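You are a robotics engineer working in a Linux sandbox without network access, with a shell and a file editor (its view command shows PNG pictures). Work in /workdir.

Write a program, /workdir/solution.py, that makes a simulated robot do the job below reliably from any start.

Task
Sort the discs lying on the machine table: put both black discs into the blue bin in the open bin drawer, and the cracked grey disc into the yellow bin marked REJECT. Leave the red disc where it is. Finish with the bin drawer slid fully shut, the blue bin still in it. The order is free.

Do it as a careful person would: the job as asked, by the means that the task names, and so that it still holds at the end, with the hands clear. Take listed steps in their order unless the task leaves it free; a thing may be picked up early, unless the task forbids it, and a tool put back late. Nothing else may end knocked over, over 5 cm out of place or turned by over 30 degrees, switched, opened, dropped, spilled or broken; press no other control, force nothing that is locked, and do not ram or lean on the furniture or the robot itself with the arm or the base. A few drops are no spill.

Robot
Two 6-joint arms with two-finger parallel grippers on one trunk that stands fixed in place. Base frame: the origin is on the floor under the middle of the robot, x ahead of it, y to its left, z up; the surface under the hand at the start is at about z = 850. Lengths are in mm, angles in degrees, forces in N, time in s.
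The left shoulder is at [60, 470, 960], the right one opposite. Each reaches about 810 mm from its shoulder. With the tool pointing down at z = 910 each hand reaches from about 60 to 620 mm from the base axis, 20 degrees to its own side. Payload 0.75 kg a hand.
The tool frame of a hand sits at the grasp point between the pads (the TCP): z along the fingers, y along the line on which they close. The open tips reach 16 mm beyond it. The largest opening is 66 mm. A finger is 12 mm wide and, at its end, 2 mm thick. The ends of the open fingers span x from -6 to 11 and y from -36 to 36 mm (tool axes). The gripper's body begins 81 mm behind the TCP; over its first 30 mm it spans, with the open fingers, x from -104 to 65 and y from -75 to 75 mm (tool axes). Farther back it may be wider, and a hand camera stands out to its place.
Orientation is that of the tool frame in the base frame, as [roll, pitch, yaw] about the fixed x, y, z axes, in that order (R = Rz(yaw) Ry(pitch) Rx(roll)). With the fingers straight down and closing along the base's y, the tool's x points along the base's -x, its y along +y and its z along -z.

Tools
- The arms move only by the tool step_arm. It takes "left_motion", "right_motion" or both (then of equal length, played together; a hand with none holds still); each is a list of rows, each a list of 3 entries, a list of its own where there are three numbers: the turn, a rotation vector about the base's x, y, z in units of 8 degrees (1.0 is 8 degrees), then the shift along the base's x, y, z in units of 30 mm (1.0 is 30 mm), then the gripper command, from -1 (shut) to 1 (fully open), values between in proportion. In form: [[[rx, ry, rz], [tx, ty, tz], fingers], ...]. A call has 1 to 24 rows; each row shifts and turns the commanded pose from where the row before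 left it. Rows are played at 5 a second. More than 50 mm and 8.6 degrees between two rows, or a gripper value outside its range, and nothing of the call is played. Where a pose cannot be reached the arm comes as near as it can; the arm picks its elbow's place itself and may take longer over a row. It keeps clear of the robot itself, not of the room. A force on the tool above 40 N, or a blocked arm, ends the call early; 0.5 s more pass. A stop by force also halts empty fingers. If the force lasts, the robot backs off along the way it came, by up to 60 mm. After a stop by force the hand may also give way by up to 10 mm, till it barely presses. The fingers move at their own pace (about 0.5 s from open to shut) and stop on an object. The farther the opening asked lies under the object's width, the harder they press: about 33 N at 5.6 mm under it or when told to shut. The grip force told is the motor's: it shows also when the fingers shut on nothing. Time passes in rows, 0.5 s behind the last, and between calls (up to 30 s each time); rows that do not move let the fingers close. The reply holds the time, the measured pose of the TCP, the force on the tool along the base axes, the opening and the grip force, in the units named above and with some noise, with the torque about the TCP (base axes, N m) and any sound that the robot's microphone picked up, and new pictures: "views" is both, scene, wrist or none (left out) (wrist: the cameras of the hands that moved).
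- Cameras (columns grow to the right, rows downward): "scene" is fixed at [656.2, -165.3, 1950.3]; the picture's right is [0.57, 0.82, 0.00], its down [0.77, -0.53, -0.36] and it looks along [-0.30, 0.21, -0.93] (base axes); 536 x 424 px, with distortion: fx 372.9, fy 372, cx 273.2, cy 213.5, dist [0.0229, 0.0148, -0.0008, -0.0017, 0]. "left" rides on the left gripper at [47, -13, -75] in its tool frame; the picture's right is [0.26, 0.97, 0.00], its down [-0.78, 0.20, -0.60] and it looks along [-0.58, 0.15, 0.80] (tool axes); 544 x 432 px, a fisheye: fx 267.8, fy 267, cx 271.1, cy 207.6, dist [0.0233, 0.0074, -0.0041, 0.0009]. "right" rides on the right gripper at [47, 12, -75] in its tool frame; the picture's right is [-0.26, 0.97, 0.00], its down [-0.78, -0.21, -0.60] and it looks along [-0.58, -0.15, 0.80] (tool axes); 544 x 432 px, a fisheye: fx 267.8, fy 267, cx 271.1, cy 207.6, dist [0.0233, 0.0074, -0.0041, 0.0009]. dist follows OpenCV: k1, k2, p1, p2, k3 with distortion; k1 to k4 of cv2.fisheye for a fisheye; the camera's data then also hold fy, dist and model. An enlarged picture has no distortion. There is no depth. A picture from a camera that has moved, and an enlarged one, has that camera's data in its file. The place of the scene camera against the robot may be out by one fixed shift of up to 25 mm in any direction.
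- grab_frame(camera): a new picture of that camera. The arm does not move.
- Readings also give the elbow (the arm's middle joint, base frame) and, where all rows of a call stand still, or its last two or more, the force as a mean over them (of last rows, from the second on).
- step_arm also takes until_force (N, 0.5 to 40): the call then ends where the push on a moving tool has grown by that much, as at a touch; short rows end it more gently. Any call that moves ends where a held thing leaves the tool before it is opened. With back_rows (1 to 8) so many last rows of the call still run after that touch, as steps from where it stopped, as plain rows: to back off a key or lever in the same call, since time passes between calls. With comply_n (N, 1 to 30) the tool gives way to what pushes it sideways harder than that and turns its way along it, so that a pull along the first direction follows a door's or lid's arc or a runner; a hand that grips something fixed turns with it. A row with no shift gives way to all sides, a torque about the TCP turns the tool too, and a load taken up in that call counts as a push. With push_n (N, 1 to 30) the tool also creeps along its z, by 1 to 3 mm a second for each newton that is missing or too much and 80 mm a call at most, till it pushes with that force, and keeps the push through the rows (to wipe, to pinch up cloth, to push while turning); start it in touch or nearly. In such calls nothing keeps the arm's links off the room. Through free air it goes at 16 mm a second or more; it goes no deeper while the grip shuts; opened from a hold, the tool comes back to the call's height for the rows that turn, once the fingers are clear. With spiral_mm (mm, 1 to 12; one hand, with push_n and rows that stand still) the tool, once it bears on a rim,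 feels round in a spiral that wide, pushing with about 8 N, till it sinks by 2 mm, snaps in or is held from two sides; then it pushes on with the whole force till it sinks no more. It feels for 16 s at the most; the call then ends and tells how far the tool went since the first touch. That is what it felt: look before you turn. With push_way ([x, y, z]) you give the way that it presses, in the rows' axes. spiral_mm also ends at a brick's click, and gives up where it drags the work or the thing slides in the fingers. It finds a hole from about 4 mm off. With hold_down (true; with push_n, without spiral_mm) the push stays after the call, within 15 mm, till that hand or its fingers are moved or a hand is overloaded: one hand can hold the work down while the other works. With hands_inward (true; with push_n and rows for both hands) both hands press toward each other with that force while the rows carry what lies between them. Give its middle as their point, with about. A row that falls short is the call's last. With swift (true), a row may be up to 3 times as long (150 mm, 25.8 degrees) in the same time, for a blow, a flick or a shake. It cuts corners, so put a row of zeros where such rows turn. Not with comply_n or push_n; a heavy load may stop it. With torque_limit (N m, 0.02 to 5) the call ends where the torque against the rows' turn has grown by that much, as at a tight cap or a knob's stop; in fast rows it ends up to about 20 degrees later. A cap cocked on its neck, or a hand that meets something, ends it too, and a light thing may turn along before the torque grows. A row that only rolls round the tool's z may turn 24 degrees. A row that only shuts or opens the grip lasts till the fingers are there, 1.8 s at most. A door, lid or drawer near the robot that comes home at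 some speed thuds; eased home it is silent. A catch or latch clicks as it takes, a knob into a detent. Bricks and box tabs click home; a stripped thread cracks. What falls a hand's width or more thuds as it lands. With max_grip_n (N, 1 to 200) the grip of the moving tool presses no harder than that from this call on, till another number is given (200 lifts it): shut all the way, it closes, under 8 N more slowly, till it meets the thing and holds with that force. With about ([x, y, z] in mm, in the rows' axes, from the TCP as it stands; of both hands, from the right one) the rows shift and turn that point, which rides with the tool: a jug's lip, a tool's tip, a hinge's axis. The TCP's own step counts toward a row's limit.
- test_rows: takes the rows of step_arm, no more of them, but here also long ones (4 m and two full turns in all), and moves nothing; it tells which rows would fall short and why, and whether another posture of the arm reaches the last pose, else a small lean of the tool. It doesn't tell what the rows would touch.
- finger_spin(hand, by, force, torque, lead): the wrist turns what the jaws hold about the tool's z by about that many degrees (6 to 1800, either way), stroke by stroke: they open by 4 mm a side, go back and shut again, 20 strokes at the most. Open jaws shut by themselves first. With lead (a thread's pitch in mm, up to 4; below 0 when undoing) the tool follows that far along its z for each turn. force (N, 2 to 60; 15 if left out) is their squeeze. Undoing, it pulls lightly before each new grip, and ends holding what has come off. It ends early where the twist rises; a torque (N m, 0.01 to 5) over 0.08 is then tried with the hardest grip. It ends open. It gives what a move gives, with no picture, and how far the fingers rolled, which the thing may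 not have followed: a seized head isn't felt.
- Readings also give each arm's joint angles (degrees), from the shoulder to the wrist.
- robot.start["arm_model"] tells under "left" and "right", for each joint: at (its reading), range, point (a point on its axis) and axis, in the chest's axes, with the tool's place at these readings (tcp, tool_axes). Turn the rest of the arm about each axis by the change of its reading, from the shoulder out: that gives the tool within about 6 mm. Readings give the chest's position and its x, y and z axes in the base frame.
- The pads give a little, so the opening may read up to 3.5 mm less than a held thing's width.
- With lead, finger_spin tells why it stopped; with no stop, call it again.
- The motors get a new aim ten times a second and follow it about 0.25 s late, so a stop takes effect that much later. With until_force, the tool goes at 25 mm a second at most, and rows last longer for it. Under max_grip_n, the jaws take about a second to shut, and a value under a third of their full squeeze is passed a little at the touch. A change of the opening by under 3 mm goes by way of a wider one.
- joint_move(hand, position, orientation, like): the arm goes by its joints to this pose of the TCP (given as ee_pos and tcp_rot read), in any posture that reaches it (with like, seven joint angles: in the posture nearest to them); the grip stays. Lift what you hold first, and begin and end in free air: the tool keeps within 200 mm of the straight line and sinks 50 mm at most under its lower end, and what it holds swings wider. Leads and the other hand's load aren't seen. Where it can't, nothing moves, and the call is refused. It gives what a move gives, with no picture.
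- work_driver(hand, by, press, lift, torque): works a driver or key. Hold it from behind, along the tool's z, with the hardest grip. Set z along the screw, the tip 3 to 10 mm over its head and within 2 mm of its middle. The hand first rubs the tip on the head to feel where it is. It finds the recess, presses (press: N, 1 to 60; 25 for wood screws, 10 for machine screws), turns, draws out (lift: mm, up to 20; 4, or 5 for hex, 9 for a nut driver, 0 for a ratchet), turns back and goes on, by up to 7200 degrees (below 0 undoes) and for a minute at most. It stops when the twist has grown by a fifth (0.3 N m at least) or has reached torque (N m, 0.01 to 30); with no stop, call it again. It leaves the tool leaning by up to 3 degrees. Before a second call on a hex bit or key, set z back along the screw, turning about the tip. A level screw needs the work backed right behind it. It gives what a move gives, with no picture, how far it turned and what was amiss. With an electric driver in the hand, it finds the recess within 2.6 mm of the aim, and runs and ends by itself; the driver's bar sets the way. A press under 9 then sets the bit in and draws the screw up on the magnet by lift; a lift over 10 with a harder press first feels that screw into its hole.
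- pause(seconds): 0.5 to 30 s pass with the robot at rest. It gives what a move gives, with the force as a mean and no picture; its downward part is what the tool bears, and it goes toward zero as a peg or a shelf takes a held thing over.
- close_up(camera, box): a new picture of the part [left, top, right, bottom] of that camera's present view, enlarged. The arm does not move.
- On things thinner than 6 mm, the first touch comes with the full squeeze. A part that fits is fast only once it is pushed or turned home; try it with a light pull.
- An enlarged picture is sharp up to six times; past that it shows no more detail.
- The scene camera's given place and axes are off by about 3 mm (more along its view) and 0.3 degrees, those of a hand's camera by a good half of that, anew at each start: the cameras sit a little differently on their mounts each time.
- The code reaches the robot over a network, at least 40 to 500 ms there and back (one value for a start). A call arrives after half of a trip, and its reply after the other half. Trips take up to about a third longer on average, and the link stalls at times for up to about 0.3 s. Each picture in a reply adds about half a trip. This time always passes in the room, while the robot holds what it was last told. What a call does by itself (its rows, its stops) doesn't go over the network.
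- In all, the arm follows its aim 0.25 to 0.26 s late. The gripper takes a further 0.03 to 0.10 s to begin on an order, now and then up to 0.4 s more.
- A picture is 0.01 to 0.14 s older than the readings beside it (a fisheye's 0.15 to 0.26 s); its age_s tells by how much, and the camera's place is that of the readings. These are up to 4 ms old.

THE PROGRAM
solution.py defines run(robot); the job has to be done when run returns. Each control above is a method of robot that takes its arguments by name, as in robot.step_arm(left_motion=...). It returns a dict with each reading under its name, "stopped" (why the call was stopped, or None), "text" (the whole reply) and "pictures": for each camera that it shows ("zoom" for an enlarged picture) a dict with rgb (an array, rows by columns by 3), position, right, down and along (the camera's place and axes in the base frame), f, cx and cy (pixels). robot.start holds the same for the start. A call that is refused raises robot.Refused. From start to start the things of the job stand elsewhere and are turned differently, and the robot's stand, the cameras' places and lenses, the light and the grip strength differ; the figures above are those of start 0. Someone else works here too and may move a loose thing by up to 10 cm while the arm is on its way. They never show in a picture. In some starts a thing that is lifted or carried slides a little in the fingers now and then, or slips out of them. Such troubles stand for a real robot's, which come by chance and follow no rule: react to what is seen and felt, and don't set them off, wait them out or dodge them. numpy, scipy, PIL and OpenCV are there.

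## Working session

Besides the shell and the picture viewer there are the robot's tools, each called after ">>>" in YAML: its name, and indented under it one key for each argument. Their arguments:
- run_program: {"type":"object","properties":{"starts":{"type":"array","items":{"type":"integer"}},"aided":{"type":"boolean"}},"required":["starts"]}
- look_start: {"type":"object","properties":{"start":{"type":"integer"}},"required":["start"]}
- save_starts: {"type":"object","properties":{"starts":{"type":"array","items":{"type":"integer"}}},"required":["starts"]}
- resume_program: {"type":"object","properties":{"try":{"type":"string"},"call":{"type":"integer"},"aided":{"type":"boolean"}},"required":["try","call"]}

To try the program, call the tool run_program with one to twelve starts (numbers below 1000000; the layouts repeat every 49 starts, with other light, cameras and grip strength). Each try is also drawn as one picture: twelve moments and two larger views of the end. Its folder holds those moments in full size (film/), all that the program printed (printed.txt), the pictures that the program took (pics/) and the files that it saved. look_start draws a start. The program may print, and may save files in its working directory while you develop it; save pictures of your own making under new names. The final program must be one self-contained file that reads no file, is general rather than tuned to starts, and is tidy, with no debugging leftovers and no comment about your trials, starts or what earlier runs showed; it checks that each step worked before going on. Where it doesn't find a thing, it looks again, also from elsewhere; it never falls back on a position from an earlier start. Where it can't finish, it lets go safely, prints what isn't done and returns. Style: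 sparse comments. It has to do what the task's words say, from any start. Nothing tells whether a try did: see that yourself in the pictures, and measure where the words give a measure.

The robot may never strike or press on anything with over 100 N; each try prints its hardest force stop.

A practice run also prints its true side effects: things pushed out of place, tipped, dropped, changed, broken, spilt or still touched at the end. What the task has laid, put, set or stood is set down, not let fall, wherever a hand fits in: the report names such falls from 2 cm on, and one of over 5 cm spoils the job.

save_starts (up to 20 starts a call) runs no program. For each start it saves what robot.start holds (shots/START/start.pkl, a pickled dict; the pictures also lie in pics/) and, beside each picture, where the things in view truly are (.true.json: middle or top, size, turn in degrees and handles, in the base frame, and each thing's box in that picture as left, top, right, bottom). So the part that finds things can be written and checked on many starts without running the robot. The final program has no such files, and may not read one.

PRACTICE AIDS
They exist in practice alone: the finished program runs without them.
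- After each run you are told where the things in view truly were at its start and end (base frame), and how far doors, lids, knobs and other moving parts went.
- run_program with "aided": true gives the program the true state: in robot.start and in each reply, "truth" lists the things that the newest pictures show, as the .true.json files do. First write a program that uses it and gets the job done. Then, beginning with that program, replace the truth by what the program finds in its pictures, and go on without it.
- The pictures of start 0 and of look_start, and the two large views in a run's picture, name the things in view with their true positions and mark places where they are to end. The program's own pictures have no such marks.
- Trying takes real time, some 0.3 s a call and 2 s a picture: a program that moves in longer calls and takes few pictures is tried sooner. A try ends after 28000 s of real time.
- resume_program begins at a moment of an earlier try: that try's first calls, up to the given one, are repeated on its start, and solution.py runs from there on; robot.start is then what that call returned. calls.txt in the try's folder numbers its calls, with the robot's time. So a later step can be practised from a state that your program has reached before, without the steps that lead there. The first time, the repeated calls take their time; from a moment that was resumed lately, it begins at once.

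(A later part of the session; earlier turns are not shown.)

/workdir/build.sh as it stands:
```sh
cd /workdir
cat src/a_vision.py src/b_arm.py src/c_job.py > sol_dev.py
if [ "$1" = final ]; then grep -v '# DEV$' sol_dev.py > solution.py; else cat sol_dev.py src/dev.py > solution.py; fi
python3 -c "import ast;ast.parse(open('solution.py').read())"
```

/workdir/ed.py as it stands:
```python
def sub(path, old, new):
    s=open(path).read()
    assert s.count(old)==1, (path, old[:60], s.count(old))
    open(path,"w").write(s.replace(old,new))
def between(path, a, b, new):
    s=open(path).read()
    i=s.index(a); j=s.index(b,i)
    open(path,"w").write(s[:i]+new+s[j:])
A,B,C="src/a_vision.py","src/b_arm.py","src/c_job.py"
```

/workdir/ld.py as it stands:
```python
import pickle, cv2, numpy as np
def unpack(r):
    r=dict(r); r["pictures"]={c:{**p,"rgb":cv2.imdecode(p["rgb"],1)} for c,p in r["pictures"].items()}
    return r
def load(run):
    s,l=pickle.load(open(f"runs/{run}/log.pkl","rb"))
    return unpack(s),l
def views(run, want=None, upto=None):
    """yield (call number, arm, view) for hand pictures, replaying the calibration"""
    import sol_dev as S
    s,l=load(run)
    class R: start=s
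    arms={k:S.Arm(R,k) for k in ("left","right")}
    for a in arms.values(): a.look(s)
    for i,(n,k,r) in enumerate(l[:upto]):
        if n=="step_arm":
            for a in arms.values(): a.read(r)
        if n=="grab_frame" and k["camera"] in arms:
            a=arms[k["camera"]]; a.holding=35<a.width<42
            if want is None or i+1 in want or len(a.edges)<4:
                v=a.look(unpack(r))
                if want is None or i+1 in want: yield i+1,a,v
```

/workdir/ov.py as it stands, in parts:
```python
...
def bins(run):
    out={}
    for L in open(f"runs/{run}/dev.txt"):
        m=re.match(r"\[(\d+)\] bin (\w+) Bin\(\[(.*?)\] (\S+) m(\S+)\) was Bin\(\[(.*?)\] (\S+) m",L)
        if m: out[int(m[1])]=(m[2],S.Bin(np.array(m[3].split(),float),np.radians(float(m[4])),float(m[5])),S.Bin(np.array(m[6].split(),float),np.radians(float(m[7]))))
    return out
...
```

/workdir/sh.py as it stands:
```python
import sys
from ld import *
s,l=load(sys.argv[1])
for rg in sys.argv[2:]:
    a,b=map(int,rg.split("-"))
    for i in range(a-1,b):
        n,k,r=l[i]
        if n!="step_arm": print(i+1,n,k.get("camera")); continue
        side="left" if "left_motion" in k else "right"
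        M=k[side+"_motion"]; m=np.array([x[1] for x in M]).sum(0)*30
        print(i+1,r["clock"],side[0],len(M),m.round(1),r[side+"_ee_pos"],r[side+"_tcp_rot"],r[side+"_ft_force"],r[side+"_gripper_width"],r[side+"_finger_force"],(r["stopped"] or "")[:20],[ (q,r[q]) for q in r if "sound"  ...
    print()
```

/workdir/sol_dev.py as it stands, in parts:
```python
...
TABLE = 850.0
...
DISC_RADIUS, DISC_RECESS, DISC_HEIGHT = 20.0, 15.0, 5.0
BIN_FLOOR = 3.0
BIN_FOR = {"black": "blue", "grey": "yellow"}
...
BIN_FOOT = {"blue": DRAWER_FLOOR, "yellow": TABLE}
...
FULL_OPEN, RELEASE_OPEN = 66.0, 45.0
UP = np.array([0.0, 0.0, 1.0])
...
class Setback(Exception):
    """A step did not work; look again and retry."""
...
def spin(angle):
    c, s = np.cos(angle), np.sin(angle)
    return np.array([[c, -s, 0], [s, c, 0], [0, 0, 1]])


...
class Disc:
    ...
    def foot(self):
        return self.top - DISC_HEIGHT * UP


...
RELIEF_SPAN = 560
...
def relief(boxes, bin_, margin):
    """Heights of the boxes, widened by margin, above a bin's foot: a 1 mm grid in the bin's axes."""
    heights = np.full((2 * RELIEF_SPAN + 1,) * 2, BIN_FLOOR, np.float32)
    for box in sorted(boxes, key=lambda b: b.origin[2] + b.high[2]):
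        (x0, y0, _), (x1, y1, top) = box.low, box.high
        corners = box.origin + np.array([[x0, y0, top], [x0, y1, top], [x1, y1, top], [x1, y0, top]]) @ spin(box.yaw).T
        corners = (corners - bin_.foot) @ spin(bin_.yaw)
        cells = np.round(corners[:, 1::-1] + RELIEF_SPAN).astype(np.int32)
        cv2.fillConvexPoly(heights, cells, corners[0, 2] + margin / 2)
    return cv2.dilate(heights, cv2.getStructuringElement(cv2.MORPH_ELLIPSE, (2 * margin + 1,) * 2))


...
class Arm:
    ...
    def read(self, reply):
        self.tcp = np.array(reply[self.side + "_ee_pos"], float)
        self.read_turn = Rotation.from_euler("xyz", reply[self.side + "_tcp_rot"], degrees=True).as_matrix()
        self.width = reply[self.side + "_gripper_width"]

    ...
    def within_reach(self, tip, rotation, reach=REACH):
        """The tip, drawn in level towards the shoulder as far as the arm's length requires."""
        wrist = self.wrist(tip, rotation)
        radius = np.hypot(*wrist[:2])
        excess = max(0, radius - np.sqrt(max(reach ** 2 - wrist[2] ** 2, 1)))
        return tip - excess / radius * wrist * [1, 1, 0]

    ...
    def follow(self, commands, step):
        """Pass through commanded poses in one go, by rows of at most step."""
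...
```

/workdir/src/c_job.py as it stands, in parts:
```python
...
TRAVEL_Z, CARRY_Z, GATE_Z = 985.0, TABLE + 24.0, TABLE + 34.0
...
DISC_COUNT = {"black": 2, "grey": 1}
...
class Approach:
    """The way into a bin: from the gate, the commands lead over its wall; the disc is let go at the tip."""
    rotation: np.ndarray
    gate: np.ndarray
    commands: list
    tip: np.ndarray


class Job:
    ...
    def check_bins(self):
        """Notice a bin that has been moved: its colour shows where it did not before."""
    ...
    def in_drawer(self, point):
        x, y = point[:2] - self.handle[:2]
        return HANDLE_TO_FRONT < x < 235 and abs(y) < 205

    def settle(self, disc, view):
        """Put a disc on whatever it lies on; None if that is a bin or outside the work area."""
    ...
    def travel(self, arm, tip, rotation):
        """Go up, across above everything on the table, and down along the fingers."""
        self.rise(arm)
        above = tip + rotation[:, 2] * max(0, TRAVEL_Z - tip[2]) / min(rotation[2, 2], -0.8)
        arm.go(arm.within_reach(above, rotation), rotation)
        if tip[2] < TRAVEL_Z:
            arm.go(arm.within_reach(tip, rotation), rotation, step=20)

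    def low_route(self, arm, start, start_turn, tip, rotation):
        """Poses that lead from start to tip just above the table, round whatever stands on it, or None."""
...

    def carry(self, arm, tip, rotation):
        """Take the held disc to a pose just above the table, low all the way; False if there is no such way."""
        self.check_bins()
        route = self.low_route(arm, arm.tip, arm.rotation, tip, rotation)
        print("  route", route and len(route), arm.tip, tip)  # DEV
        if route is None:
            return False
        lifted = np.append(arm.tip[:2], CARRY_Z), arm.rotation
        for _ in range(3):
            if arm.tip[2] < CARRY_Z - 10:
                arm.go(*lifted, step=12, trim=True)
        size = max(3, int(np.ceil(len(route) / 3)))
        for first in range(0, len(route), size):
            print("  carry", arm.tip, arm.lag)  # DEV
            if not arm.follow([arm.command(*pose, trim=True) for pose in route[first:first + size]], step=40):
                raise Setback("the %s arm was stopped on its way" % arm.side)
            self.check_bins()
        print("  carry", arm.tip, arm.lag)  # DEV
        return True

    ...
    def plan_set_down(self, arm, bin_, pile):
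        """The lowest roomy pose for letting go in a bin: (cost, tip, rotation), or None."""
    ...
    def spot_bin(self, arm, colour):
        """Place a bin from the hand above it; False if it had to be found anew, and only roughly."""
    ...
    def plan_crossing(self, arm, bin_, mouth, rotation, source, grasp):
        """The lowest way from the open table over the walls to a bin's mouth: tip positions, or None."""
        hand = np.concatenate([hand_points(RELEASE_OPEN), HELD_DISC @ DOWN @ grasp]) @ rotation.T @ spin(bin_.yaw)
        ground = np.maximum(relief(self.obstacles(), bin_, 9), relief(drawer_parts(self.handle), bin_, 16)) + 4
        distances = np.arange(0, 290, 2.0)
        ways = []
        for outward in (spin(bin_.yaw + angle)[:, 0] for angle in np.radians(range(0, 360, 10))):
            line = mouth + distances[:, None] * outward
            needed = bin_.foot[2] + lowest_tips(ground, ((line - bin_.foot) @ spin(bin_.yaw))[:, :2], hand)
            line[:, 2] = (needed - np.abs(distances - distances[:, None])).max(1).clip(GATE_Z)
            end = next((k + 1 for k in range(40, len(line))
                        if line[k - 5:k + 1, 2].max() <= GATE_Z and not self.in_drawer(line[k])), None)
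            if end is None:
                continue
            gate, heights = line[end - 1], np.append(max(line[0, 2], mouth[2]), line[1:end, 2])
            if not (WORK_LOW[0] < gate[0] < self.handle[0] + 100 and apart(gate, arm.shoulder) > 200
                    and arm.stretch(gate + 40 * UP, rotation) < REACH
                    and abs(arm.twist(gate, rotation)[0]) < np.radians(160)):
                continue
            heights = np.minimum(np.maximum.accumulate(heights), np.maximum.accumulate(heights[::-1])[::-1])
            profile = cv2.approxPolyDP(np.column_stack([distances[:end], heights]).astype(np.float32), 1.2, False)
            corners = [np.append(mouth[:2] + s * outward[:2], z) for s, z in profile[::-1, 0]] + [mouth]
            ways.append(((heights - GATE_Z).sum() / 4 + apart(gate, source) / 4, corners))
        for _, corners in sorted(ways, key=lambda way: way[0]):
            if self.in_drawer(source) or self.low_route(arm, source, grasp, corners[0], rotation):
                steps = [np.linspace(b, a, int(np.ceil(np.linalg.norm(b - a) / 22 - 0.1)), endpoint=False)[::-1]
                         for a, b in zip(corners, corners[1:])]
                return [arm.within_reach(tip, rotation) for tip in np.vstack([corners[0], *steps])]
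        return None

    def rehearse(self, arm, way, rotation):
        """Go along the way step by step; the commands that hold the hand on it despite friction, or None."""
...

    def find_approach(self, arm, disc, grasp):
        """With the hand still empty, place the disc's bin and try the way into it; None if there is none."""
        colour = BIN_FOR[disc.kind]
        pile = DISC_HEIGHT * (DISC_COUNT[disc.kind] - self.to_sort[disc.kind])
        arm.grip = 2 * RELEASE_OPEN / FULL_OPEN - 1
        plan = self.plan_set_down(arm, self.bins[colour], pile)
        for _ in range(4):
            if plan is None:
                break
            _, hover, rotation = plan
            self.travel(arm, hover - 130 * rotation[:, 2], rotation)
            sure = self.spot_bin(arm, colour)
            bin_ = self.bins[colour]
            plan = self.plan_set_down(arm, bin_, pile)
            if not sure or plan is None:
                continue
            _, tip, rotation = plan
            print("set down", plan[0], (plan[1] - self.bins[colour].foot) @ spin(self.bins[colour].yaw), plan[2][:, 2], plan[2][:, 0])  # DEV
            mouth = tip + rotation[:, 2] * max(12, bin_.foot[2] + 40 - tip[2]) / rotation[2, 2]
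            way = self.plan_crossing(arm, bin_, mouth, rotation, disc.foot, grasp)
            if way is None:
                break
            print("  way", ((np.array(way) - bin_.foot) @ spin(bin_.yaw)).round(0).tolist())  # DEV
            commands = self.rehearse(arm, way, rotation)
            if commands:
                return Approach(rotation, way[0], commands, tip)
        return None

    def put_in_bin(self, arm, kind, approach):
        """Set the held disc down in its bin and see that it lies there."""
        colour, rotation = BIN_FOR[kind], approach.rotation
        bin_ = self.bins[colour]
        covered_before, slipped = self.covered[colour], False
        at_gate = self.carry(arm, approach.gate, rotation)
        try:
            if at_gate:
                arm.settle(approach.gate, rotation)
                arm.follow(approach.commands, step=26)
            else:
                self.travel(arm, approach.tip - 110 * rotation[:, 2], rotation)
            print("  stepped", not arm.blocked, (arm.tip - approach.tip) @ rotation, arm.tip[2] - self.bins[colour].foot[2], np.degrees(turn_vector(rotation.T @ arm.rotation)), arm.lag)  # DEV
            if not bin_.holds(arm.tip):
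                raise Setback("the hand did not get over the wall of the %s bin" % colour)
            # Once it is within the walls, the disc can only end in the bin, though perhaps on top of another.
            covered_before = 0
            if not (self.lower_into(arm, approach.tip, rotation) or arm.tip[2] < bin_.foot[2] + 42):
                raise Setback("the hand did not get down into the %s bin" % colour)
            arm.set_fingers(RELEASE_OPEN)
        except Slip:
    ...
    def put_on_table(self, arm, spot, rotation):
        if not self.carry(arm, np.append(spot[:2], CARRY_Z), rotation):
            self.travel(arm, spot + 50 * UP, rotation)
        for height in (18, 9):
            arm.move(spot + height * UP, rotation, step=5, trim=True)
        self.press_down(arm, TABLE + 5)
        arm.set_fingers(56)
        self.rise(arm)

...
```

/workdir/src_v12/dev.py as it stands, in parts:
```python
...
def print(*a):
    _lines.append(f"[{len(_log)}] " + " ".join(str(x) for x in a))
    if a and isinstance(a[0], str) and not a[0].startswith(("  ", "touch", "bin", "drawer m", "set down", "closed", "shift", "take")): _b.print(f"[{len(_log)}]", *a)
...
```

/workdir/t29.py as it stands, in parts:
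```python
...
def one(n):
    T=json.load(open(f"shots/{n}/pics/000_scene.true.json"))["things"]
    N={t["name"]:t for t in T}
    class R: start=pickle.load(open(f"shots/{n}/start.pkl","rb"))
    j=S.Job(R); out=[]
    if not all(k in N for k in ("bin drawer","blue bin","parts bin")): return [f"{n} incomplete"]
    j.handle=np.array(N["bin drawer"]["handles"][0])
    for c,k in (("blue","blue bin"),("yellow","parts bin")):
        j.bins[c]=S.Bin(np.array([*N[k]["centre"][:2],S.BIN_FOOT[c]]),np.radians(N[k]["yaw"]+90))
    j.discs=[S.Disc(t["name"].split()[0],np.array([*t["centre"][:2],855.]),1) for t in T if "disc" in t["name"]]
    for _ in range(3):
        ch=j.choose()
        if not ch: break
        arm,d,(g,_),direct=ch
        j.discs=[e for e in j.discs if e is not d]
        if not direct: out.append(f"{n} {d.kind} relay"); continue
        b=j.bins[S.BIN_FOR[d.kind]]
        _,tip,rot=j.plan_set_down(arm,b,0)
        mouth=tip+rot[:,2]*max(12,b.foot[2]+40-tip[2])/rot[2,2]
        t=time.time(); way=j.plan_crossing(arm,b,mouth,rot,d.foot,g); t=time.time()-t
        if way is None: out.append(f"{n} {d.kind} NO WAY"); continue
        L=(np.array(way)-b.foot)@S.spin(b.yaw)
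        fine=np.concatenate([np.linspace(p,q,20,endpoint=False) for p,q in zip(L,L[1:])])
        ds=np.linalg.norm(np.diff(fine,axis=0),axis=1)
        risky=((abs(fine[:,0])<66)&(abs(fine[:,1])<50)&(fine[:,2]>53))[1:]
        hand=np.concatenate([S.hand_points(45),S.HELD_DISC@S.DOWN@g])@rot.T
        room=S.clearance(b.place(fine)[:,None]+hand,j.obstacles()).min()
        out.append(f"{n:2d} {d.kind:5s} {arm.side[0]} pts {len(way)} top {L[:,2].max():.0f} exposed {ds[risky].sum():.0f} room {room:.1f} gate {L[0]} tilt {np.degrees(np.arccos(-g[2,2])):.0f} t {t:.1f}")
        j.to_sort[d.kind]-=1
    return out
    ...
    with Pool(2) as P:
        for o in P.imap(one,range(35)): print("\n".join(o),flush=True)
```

```bash
cd /workdir && cp -r src src_v13 && python3 - <<'E'
from ed import *
sub(B,"heights = np.full((2 * RELIEF_SPAN + 1,) * 2, BIN_FLOOR, np.float32)","heights = np.full((2 * RELIEF_SPAN + 1,) * 2, TABLE - bin_.foot[2], np.float32)")
sub(C,'''    """The way into a bin: from the gate, the commands lead over its wall; the disc is let go at the tip."""
    rotation: np.ndarray
    gate: np.ndarray
    commands: list
    tip: np.ndarray
''','''    """Where to let go in a bin and, if there is a low way there: the route to its wall and the commands over it."""
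    tip: np.ndarray
    rotation: np.ndarray
    route: list = None
    commands: list = None
''')
sub(C,'''    def carry(self, arm, tip, rotation):
        """Take the held disc to a pose just above the table, low all the way; False if there is no such way."""
        self.check_bins()
        route = self.low_route(arm, arm.tip, arm.rotation, tip, rotation)
        print("  route", route and len(route), arm.tip, tip)  # DEV
        if route is None:
            return False
''','''    def carry(self, arm, route):
        """Take the held disc along a low route, with an eye on the bins."""
        self.check_bins()
''')
sub(C,'''        print("  carry", arm.tip, arm.lag)  # DEV
        return True
''','''        print("  carry", arm.tip, arm.lag)  # DEV
''')
sub(C,'''        """The lowest way from the open table over the walls to a bin's mouth: tip positions, or None."""
''','''        """The lowest way from a disc to a bin's mouth: (route over the table, tips over the walls), or None."""
''')
sub(C,'''            if self.in_drawer(source) or self.low_route(arm, source, grasp, corners[0], rotation):
''','''            route = self.low_route(arm, source, grasp, corners[0], rotation)
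            if route:
''')
sub(C,"                return [arm.within_reach(tip, rotation) for tip in np.vstack([corners[0], *steps])]","                return route, [arm.within_reach(tip, rotation) for tip in np.vstack([corners[0], *steps])]")
s=open(C).read()
a=s.index("    def find_approach"); b=s.index("            print(\"  stepped\"")
s=s[:a]+'''    def find_approach(self, arm, disc, grasp):
        """With the hand still empty, place the disc's bin and try the way into it; None if it is out of reach."""
        colour = BIN_FOR[disc.kind]
        pile = DISC_HEIGHT * (DISC_COUNT[disc.kind] - self.to_sort[disc.kind])
        arm.grip = 2 * RELEASE_OPEN / FULL_OPEN - 1
        plan = self.plan_set_down(arm, self.bins[colour], pile)
        rehearsals = 0
        for _ in range(5):
            if plan is None:
                return None
            _, hover, rotation = plan
            self.travel(arm, hover - 130 * rotation[:, 2], rotation)
            sure = self.spot_bin(arm, colour)
            bin_ = self.bins[colour]
            plan = self.plan_set_down(arm, bin_, pile)
            if not sure or plan is None:
                continue
            _, tip, rotation = plan
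            print("set down", plan[0], (plan[1] - self.bins[colour].foot) @ spin(self.bins[colour].yaw), plan[2][:, 2], plan[2][:, 0])  # DEV
            mouth = tip + rotation[:, 2] * max(12, bin_.foot[2] + 40 - tip[2]) / rotation[2, 2]
            crossing = self.plan_crossing(arm, bin_, mouth, rotation, disc.foot, grasp)
            if crossing is None or rehearsals == 2:
                print("OVER THE TOP", rehearsals)  # DEV
                return Approach(tip, rotation)
            route, way = crossing
            print("  way", ((np.array(way) - bin_.foot) @ spin(bin_.yaw)).round(0).astype(int).tolist())  # DEV
            commands = self.rehearse(arm, way, rotation)
            if commands:
                return Approach(tip, rotation, route, commands)
            print("REHEARSAL FAILED")  # DEV
            rehearsals += 1
        raise Setback("the %s bin is not seen clearly" % colour)

    def put_in_bin(self, arm, kind, approach):
        """Set the held disc down in its bin and see that it lies there."""
        colour, rotation = BIN_FOR[kind], approach.rotation
        bin_ = self.bins[colour]
        covered_before, slipped = self.covered[colour], False
        try:
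            if approach.route:
                self.carry(arm, approach.route)
                arm.settle(*approach.route[-1])
                arm.follow(approach.commands, step=26)
            else:
                self.check_bins()
                self.travel(arm, approach.tip - 110 * rotation[:, 2], rotation)
'''+s[b:]
open(C,"w").write(s)
sub(C,'''        if not self.carry(arm, np.append(spot[:2], CARRY_Z), rotation):
            self.travel(arm, spot + 50 * UP, rotation)
''','''        route = self.low_route(arm, arm.tip, arm.rotation, np.append(spot[:2], CARRY_Z), rotation)
        if route:
            self.carry(arm, route)
        else:
            self.travel(arm, spot + 50 * UP, rotation)
''')
E
grep -n "def low_route" -A22 src/c_job.py | head -30; grep -n "def put_in_bin" -A45 src/c_job.py; grep -n "def pick" -A8 src/c_job.py
```

```text
189:    def low_route(self, arm, start, start_turn, tip, rotation):
190-        """Poses that lead from start to tip just above the table, round whatever stands on it, or None."""
191-        start = np.append(start[:2], CARRY_Z)
192-        points, rotations = map(np.array, zip((start, start_turn), *arm.path(start, start_turn, tip, rotation, 25)))
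193-        hands = LOADED_HAND[::2] @ rotations.transpose(0, 2, 1) - 12 * UP
194-        bow = np.sin(np.linspace(0, np.pi, len(points)))[:, None] * unit(np.cross(UP, tip - start + 1e-3))
195-        boxes = self.obstacles()
196-        best = (np.inf, None)
197-        for width in sorted(range(-200, 201, 25), key=abs):
198-            tips = points + width * bow
199-            unreachable = any(arm.stretch(p, r) > REACH or apart(p, arm.shoulder) < 170 or p[0] < WORK_LOW[0]
200-                              for p, r in zip(tips[1:-1], rotations[1:-1]))
201-            if unreachable or abs(width) > best[0]:
202-                continue
203-            room = clearance(tips[:, None] + hands, boxes)
204-            crowding = sum(max(0, 55 - min(apart(p, d.top) for p in tips)) for d in self.discs)
205-            cost = abs(width) + 3 * np.maximum(0, 25 - room).sum() + 2 * crowding
206-            if room.min() > min(12, room[0] - 1, room[-1] - 1) and room.min() > 0 and cost < best[0]:
207-                best = (cost, list(zip(tips[1:], rotations[1:])))
208-        return best[1]
209-
210-    def carry(self, arm, route):
211-        """Take the held disc along a low route, with an eye on the bins."""
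458:    def put_in_bin(self, arm, kind, approach):
459-        """Set the held disc down in its bin and see that it lies there."""
460-        colour, rotation = BIN_FOR[kind], approach.rotation
461-        bin_ = self.bins[colour]
462-        covered_before, slipped = self.covered[colour], False
463-        try:
464-            if approach.route:
465-                self.carry(arm, approach.route)
466-                arm.settle(*approach.route[-1])
467-                arm.follow(approach.commands, step=26)
468-            else:
469-                self.check_bins()
470-                self.travel(arm, approach.tip - 110 * rotation[:, 2], rotation)
471-            print("  stepped", not arm.blocked, (arm.tip - approach.tip) @ rotation, arm.tip[2] - self.bins[colour].foot[2], np.degrees(turn_vector(rotation.T @ arm.rotation)), arm.lag)  # DEV
472-            if not bin_.holds(arm.tip):
473-                raise Setback("the hand did not get over the wall of the %s bin" % colour)
474-            # Once it is within the walls, the disc can only end in the bin, though perhaps on top of another.
475-            covered_before = 0
476-            if not (self.lower_into(arm, approach.tip, rotation) or arm.tip[2] < bin_.foot[2] + 42):
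477-                raise Setback("the hand did not get down into the %s bin" % colour)
478-            arm.set_fingers(RELEASE_OPEN)
479-        except Slip:
480-            if not bin_.holds(arm.tip):
481-                raise
482-            slipped = True
483-        self.to_sort[kind] -= 1
484-        if arm.tip[2] < approach.tip[2] + 35:
485-            arm.move(arm.within_reach(approach.tip + 45 * UP, rotation), rotation, step=8)
486-        self.rise(arm, TRAVEL_Z + 15)
487-        covered = floor_covered(arm.look(), colour, bin_)
488-        print("  covered", covered)  # DEV
489-        if covered < covered_before + 300:
490-            self.to_sort[kind] += 1
491-            raise Setback("the %s disc is not seen in the %s bin" % (kind, colour))
492-        self.covered[colour] = covered
493-        self.fallen += slipped
494-
495-    def free_spot(self, arm):
496-        """A clear place on the table for a disc, within easy reach of the other arm too."""
497-        spots = np.array([[x, y, TABLE] for x in self.handle[0] - np.arange(70, 215, 15) for y in range(-150, 151, 15)])
498-        room = clearance(spots[:, None] + 30 * UP * np.array([[0], [1]]), self.obstacles(self.discs))
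499-        cost = [max(apart(s, a.shoulder) for a in self.arms) + 4 * max(0, 85 - r) for s, r in zip(spots, room)]
500-        for spot in spots[np.argsort(cost)[:30]]:
501-            plan = self.plan_grasp(arm, spot, self.discs)
502-            if plan:
503-                return spot, plan[1]
288:    def pick(self, arm, disc, rotation, opening):
289-        # A leaning finger meets the table with one corner; that corner should be beside the disc's middle.
290-        lean, along = rotation[2, 0], rotation[:, 2]
291-        ends = 5 * abs(lean) * UP + np.clip(12 * lean, -2.5, 2.5) * rotation[:, 0]
292-        self.rise(arm)
293-        arm.grip = 2 * opening / FULL_OPEN - 1
294-        # The drawer's front hides a disc behind it, unless the camera is straight above.
295-        screened = self.in_drawer(disc.top)
296-        self.travel(arm, disc.foot + ends - 95 * along - screened * 40 * rotation[:, 0], rotation)
```

```bash
cd /workdir && python3 - <<'E'
from ed import *
sub(C,'''            crossing = self.plan_crossing(arm, bin_, mouth, rotation, disc.foot, grasp)
            if crossing is None or rehearsals == 2:
''','''            low_way = rehearsals < 2 and not self.in_drawer(disc.top)
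            crossing = low_way and self.plan_crossing(arm, bin_, mouth, rotation, disc.foot, grasp)
            if not crossing:
''')
E
bash build.sh
python3 - <<'E'
s=open("/workdir/t29.py").read()
s=s.replace('        L=(np','        route,way=way\n        L=(np').replace("S.BIN_FOOT[c]]","S.BIN_FOOT[c]+6]").replace("j.plan_set_down(arm,b,0)","j.plan_set_down(arm,b,5*(S.DISC_COUNT[d.kind]-j.to_sort[d.kind]))").replace("range(35)","range(47)")
open("/workdir/t29.py","w").write(s)
E
```

```text
(no output)
```

>>> save_starts:
  starts: [35,36,37,38,39,40,41,42,43,44,45,46]

```text
shots/35: start.pkl, pics/000_scene.true.json, pics/000_right.true.json, pics/000_left.true.json
shots/36: start.pkl, pics/000_scene.true.json, pics/000_right.true.json, pics/000_left.true.json
shots/37: start.pkl, pics/000_scene.true.json, pics/000_right.true.json, pics/000_left.true.json
shots/38: start.pkl, pics/000_scene.true.json, pics/000_right.true.json, pics/000_left.true.json
shots/39: start.pkl, pics/000_scene.true.json, pics/000_right.true.json, pics/000_left.true.json
shots/40: start.pkl, pics/000_scene.true.json, pics/000_right.true.json, pics/000_left.true.json
shots/41: start.pkl, pics/000_scene.true.json, pics/000_right.true.json, pics/000_left.true.json
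shots/42: start.pkl, pics/000_scene.true.json, pics/000_right.true.json, pics/000_left.true.json
shots/43: start.pkl, pics/000_scene.true.json, pics/000_right.true.json, pics/000_left.true.json
shots/44: start.pkl, pics/000_scene.true.json, pics/000_right.true.json, pics/000_left.true.json
shots/45: start.pkl, pics/000_scene.true.json, pics/000_right.true.json, pics/000_left.true.json
shots/46: start.pkl, pics/000_scene.true.json, pics/000_right.true.json, pics/000_left.true.json
```

```bash
cd /workdir; timeout 575 python3 t29.py > t29.out 2>&1; wc -l t29.out; grep -v "pts" t29.out; awk '$9>62' t29.out | grep pts; tail -3 t29.out
```

```text
141 t29.out
11 black relay
12 black relay
18 black relay
22 black relay
44 black relay
 6 grey  r pts 12 top 86 exposed 73 room 8.5 gate [ -3. 150.  28.] tilt 0 t 0.4
 9 grey  r pts 14 top 88 exposed 66 room 10.7 gate [-146.  -48.   28.] tilt 3 t 1.1
10 grey  r pts 13 top 86 exposed 78 room 8.5 gate [  24. -148.   28.] tilt 0 t 0.3
14 grey  r pts 14 top 86 exposed 70 room 10.7 gate [-148.   56.   28.] tilt 30 t 1.6
15 grey  r pts 13 top 86 exposed 77 room 8.5 gate [  -3. -150.   28.] tilt 0 t 0.6
21 grey  r pts 12 top 88 exposed 75 room 8.1 gate [ -2. 149.  28.] tilt 3 t 1.0
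24 grey  r pts 12 top 88 exposed 73 room 7.9 gate [  -3. -150.   28.] tilt 3 t 0.3
30 grey  r pts 12 top 88 exposed 74 room 8.0 gate [ 22. 148.  28.] tilt 3 t 0.4
32 grey  r pts 17 top 93 exposed 85 room 8.5 gate [-28. 140.  28.] tilt 20 t 0.4
33 black l pts 21 top 98 exposed 86 room 4.0 gate [  75. -169.   16.] tilt 0 t 0.6
33 black l pts 21 top 98 exposed 86 room 4.0 gate [  75. -169.   16.] tilt 0 t 0.5
34 grey  r pts 12 top 86 exposed 73 room 8.5 gate [ -3. 150.  28.] tilt 0 t 1.2
37 black l pts 18 top 93 exposed 85 room 8.2 gate [  83. -163.   16.] tilt 0 t 0.4
37 black l pts 22 top 94 exposed 85 room 8.2 gate [  75. -163.   16.] tilt 0 t 0.5
39 grey  r pts 12 top 86 exposed 73 room 8.5 gate [  -3. -150.   28.] tilt 0 t 0.3
40 grey  r pts 12 top 88 exposed 73 room 7.9 gate [ -3. 150.  28.] tilt 3 t 1.3
44 grey  r pts 12 top 86 exposed 73 room 8.5 gate [ -3. 150.  28.] tilt 0 t 0.4
45 grey  r pts 15 top 91 exposed 72 room 8.5 gate [ -29. -152.   28.] tilt 14 t 0.3
46 grey  r pts 10 top 56 exposed 41 room 7.4 gate [-134.   19.   28.] tilt 7 t 0.2
46 black l pts 17 top 67 exposed 49 room 8.5 gate [-218.    2.   16.] tilt 0 t 0.2
46 black l pts 21 top 67 exposed 49 room 8.5 gate [-220.   -1.   16.] tilt 0 t 0.3
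```

```bash
cd /workdir; grep "way\|stepped\|STOP\|Look\|bin \|set down\|take\|SHORT\|closed\|carry" runs/025_start86/dev.txt | cut -c1-420 | sed -n 1,60p; python3 sh.py 025_start93 222-226; grep "^\[17[0-9]\]\|^\[22[0-9]\]" runs/025_start93/dev.txt | cut -c1-400
```

```text
[26] take right grey [ 361. -185.] direct
[31] bin yellow Bin([ 493.6 -129.   852.5] 129.8 m0.99) was Bin([ 491.1 -129.   850. ] 129.8 m0.98)
[31] set down 4.378451231973309 [-3.  4.  4.] [ 0.  0. -1.] [-0.77 -0.64  0.  ]
[31]   way [[-133.0, 4.0, 32.0], [-121.0, 4.0, 32.0], [-110.0, 4.0, 44.0], [-99.0, 4.0, 54.0], [-81.0, 4.0, 54.0], [-63.0, 4.0, 54.0], [-45.0, 4.0, 54.0], [-27.0, 4.0, 54.0], [-13.0, 4.0, 40.0], [-3.0, 4.0, 40.0]]
[74] closed 38.7
[77]   carry [ 360.88 -184.4   870.6 ] [ 5.79  4.27 19.02]
[79]   carry [ 429.25 -257.2   893.71] [6.13 1.51 3.32]
[81]   carry [ 521.79 -256.65  879.3 ] [6.69 0.38 6.02]
[83]   carry [ 576.05 -233.56  884.4 ] [6.29 0.23 5.62]
[85]   stepped True [ -0.24  -0.91 -38.9 ] 42.90011392183271 [-0.11 -0.19 -0.03] [ 1.3   2.73 20.8 ]
[102] take left black [337. 306.] direct
[106] bin blue Bin([655.4 336.7 862. ] -180.0 m0.85) was Bin([647.9 332.4 862. ] -179.5 m0.99)
[106] set down 17.342658526149624 [-24.    0.   19.3] [ 0.31  0.04 -0.95] [ 0.01 -1.   -0.04]
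[106]   way [[77.0, -162.0, 22.0], [71.0, -152.0, 23.0], [63.0, -138.0, 39.0], [55.0, -125.0, 54.0], [48.0, -112.0, 69.0], [45.0, -107.0, 72.0], [42.0, -101.0, 72.0], [40.0, -98.0, 75.0], [36.0, -91.0, 75.0], [31.0, -83.0, 83.0], [27.0, -75.0, 91.0], [23.0, -68.0, 91.0], [21.0, -65.0, 94.0], [10.0, -47.0, 94.0], [-0.0, -29.0, 94.0], [-2.0, -25.0, 90.0], [-5.0, -20.0, 90.0], [-8.0, -15.0, 87.0], [-13.0, -7.0, 78.0], [
[161] STOP stopped in row 1 (left hand): the force on the tool passed its limit at 40 N (the readings are from after the stop); the commanded pose is now the mea
[162] closed 39.0
[165]   carry [340.61 305.75 874.1 ] [ 3.  -0.2  9.9]
[167]   carry [400.96 375.46 883.35] [ 3.37 -0.14  3.93]
[169]   carry [481.23 437.47 885.07] [ 5.2   2.85 -0.47]
[171]   carry [581.33 498.76 880.97] [2.49 2.82 2.55]
[176] STOP stopped in row 7 (left hand): the held thing left the tool; the commanded pose is now the measured one
[177] Looking again: the disc slipped out of the fingers
[186] take left black [340. 206.] direct
[188] SHORT row 3 (row 3: the arm is stretched; short by 7.0 mm and 1.0 degrees)
[190] bin blue Bin([657.6 336.6 862.8] -179.8 m0.85) was Bin([647.9 332.4 862. ] -179.3 m0.99)
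[190] set down 17.028070615223402 [-24.    -0.    19.56] [ 0.3  -0.07 -0.95] [ 0.01  1.   -0.07]
[190]   way [[74.0, -161.0, 21.0], [68.0, -150.0, 22.0], [61.0, -138.0, 37.0], [54.0, -125.0, 52.0], [46.0, -112.0, 66.0], [43.0, -107.0, 70.0], [40.0, -102.0, 70.0], [38.0, -98.0, 73.0], [34.0, -92.0, 74.0], [27.0, -79.0, 87.0], [24.0, -74.0, 90.0], [21.0, -69.0, 90.0], [19.0, -66.0, 94.0], [9.0, -47.0, 94.0], [-2.0, -29.0, 94.0], [-4.0, -26.0, 92.0], [-8.0, -19.0, 92.0], [-11.0, -14.0, 89.0], [-18.0, -1.0, 75.0], [
[244] closed 39.0
[247]   carry [342.1  204.79 873.2 ] [ 8.77 -5.84 11.81]
[249]   carry [378.97 316.58 881.43] [6.56 0.35 7.75]
[251]   carry [457.68 420.82 888.75] [ 9.41  1.48 -0.24]
[253]   carry [585.18 497.01 883.42] [6.91 1.48 0.38]
[255]   stepped True [  0.65  -1.71 -21.7 ] 39.64158897318339 [-0.09 -0.06 -0.  ] [ 4.69 -1.33 21.2 ]
[272] take left black [654. 455.] direct
[276] bin blue Bin([655.4 336.7 862. ] -179.4 m0.87) was Bin([647.9 332.5 862. ] -179.4 m0.99)
[276] set down 17.287564576688066 [-24.    -4.    19.69] [ 0.31  0.04 -0.95] [-0.02  1.    0.04]
[276]   way [[78.0, -168.0, 22.0], [72.0, -157.0, 22.0], [65.0, -145.0, 36.0], [58.0, -133.0, 50.0], [51.0, -121.0, 64.0], [44.0, -109.0, 78.0], [35.0, -93.0, 79.0], [30.0, -85.0, 88.0], [25.0, -76.0, 98.0], [16.0, -60.0, 98.0], [7.0, -45.0, 98.0], [5.0, -41.0, 95.0], [-2.0, -29.0, 94.0], [-10.0, -16.0, 79.0], [-17.0, -3.0, 64.0], [-17.0, -3.0, 40.0]]
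[319] closed 38.7
[322]   carry [668.45 452.82 881.84] [ 5.25 -1.53  8.34]
[324]   carry [625.97 477.61 862.28] [ 7.31 -2.03 24.3 ]
[325] STOP stopped in row 4 (left hand): the held thing left the tool; the commanded pose is now the measured one
[326] Looking again: the disc slipped out of the fingers
[335] take left black [611. 503.] direct
[339] bin blue Bin([655.4 336.7 862. ] -179.8 m0.87) was Bin([647.9 332.4 862. ] -179.3 m0.99)
[339] set down 17.339188637102936 [-24.    -4.    19.78] [ 0.31  0.04 -0.95] [-0.01  1.    0.04]
[339]   way [[75.0, -163.0, 22.0], [70.0, -154.0, 22.0], [63.0, -143.0, 34.0], [57.0, -132.0, 46.0], [51.0, -121.0, 59.0], [45.0, -111.0, 71.0], [42.0, -105.0, 71.0], [38.0, -98.0, 75.0], [34.0, -92.0, 75.0], [26.0, -78.0, 90.0], [23.0, -72.0, 90.0], [19.0, -66.0, 94.0], [8.0, -47.0, 94.0], [-2.0, -29.0, 94.0], [-6.0, -22.0, 89.0], [-9.0, -17.0, 89.0], [-17.0, -3.0, 74.0], [-17.0, -3.0, 57.0], [-17.0, -3.0, 40.0]]
[393] closed 39.0
[396]   carry [621.11 507.57 871.7 ] [-0.45  1.39  7.54]
[398]   carry [605.64 506.55 868.03] [-0.74 -1.21 17.25]
[400]   carry [591.19 501.09 882.88] [-1.5  -1.58 15.88]
[402]   carry [580.05 499.16 885.92] [-1.14 -2.01 14.  ]
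[404] STOP stopped in row 19 (left hand): the held thing left the tool; the commanded pose is now the measured one
[456] Not done: 1 disc(s) slipped and fell into the bin instead of being set down
222 338.7 l 5 [-12.5   0.7   2.2] [441.0, 342.8, 899.8] [167.3, 2.7, 83.6] [14.1, -4.3, -2.1] 39.0 24.1  []
223 grab_frame scene
224 340.0 l 1 [-0.1 -0.8 -0.3] [440.5, 341.8, 900.4] [167.1, 2.2, 84.0] [11.3, -2.8, -0.8] 39.0 24.1  []
225 342.8 l 16 [217.2   1.4  11.6] [548.7, 342.4, 940.9] [168.1, 2.5, 83.9] [18.5, -4.3, 0.2] 0.0 19.3 stopped in row 11 (l []
226 344.2 l 2 [0. 0. 0.] [546.7, 342.2, 940.1] [168.0, 2.5, 83.9] [14.0, -3.1, -0.8] 45.1 0.3  []

[172] bin blue Bin([662.7 338.2 858.8] -0.3 m0.99) was Bin([664.4 342.4 862. ] 0.2 m0.91)
[172] set down 11.14723322849985 [ 6.   -0.   10.47] [ 0.25 -0.06 -0.97] [ 0.01  1.   -0.05]
[172]   way [[-218.0, 2.0, 25.0], [-206.0, 2.0, 26.0], [-193.0, 2.0, 39.0], [-180.0, 2.0, 52.0], [-168.0, 2.0, 64.0], [-152.0, 2.0, 68.0], [-136.0, 2.0, 73.0], [-120.0, 2.0, 77.0], [-102.0, 2.0, 77.0], [-84.0, 2.0, 77.0], [-68.0, 2.0, 61.0], [-48.0, 2.0, 61.0], [-28.0, 2.0, 61.0], [-18.0, 2.0, 51.0], [-8.0, 2.0, 41.0], [-2.0, 2.0, 40.0]]
[175]   settle [ 0.2  0.2 -0.1] [-1.8  1.4 -6.7] [445. 341. 884.]
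[176]   moved blue 0.0
[176]   moved yellow 0.0
[177]   settle [-3.   0.8 -2.5] [ 1.1  0.9 -4.3] [457. 341. 885.]
[178]   settle [-0.8 -0.1 -1. ] [ 1.8  1.  -3.3] [470. 341. 898.]
[179]   settle [ 0.  -0.2 -0.4] [ 1.8  1.3 -2.9] [482. 341. 910.]
[221]   moved blue 0.0
[221]   moved yellow 0.0
[221]   carry [456.29 340.72 881.57] [-0.65  0.38  6.36]
[223]   moved blue 0.0
[223]   moved yellow 0.0
[223]   carry [444.99 341.84 884.34] [-0.76 -0.41  6.01]
[224]   settle [-0.4 -0.1  0.9] [-0.4 -0.2  5.1] [445. 341. 884.]
[225] STOP stopped in row 11 (left hand): the held thing left the tool; the commanded pose is now the measured one
[226] Looking again: the disc slipped out of the fingers
```

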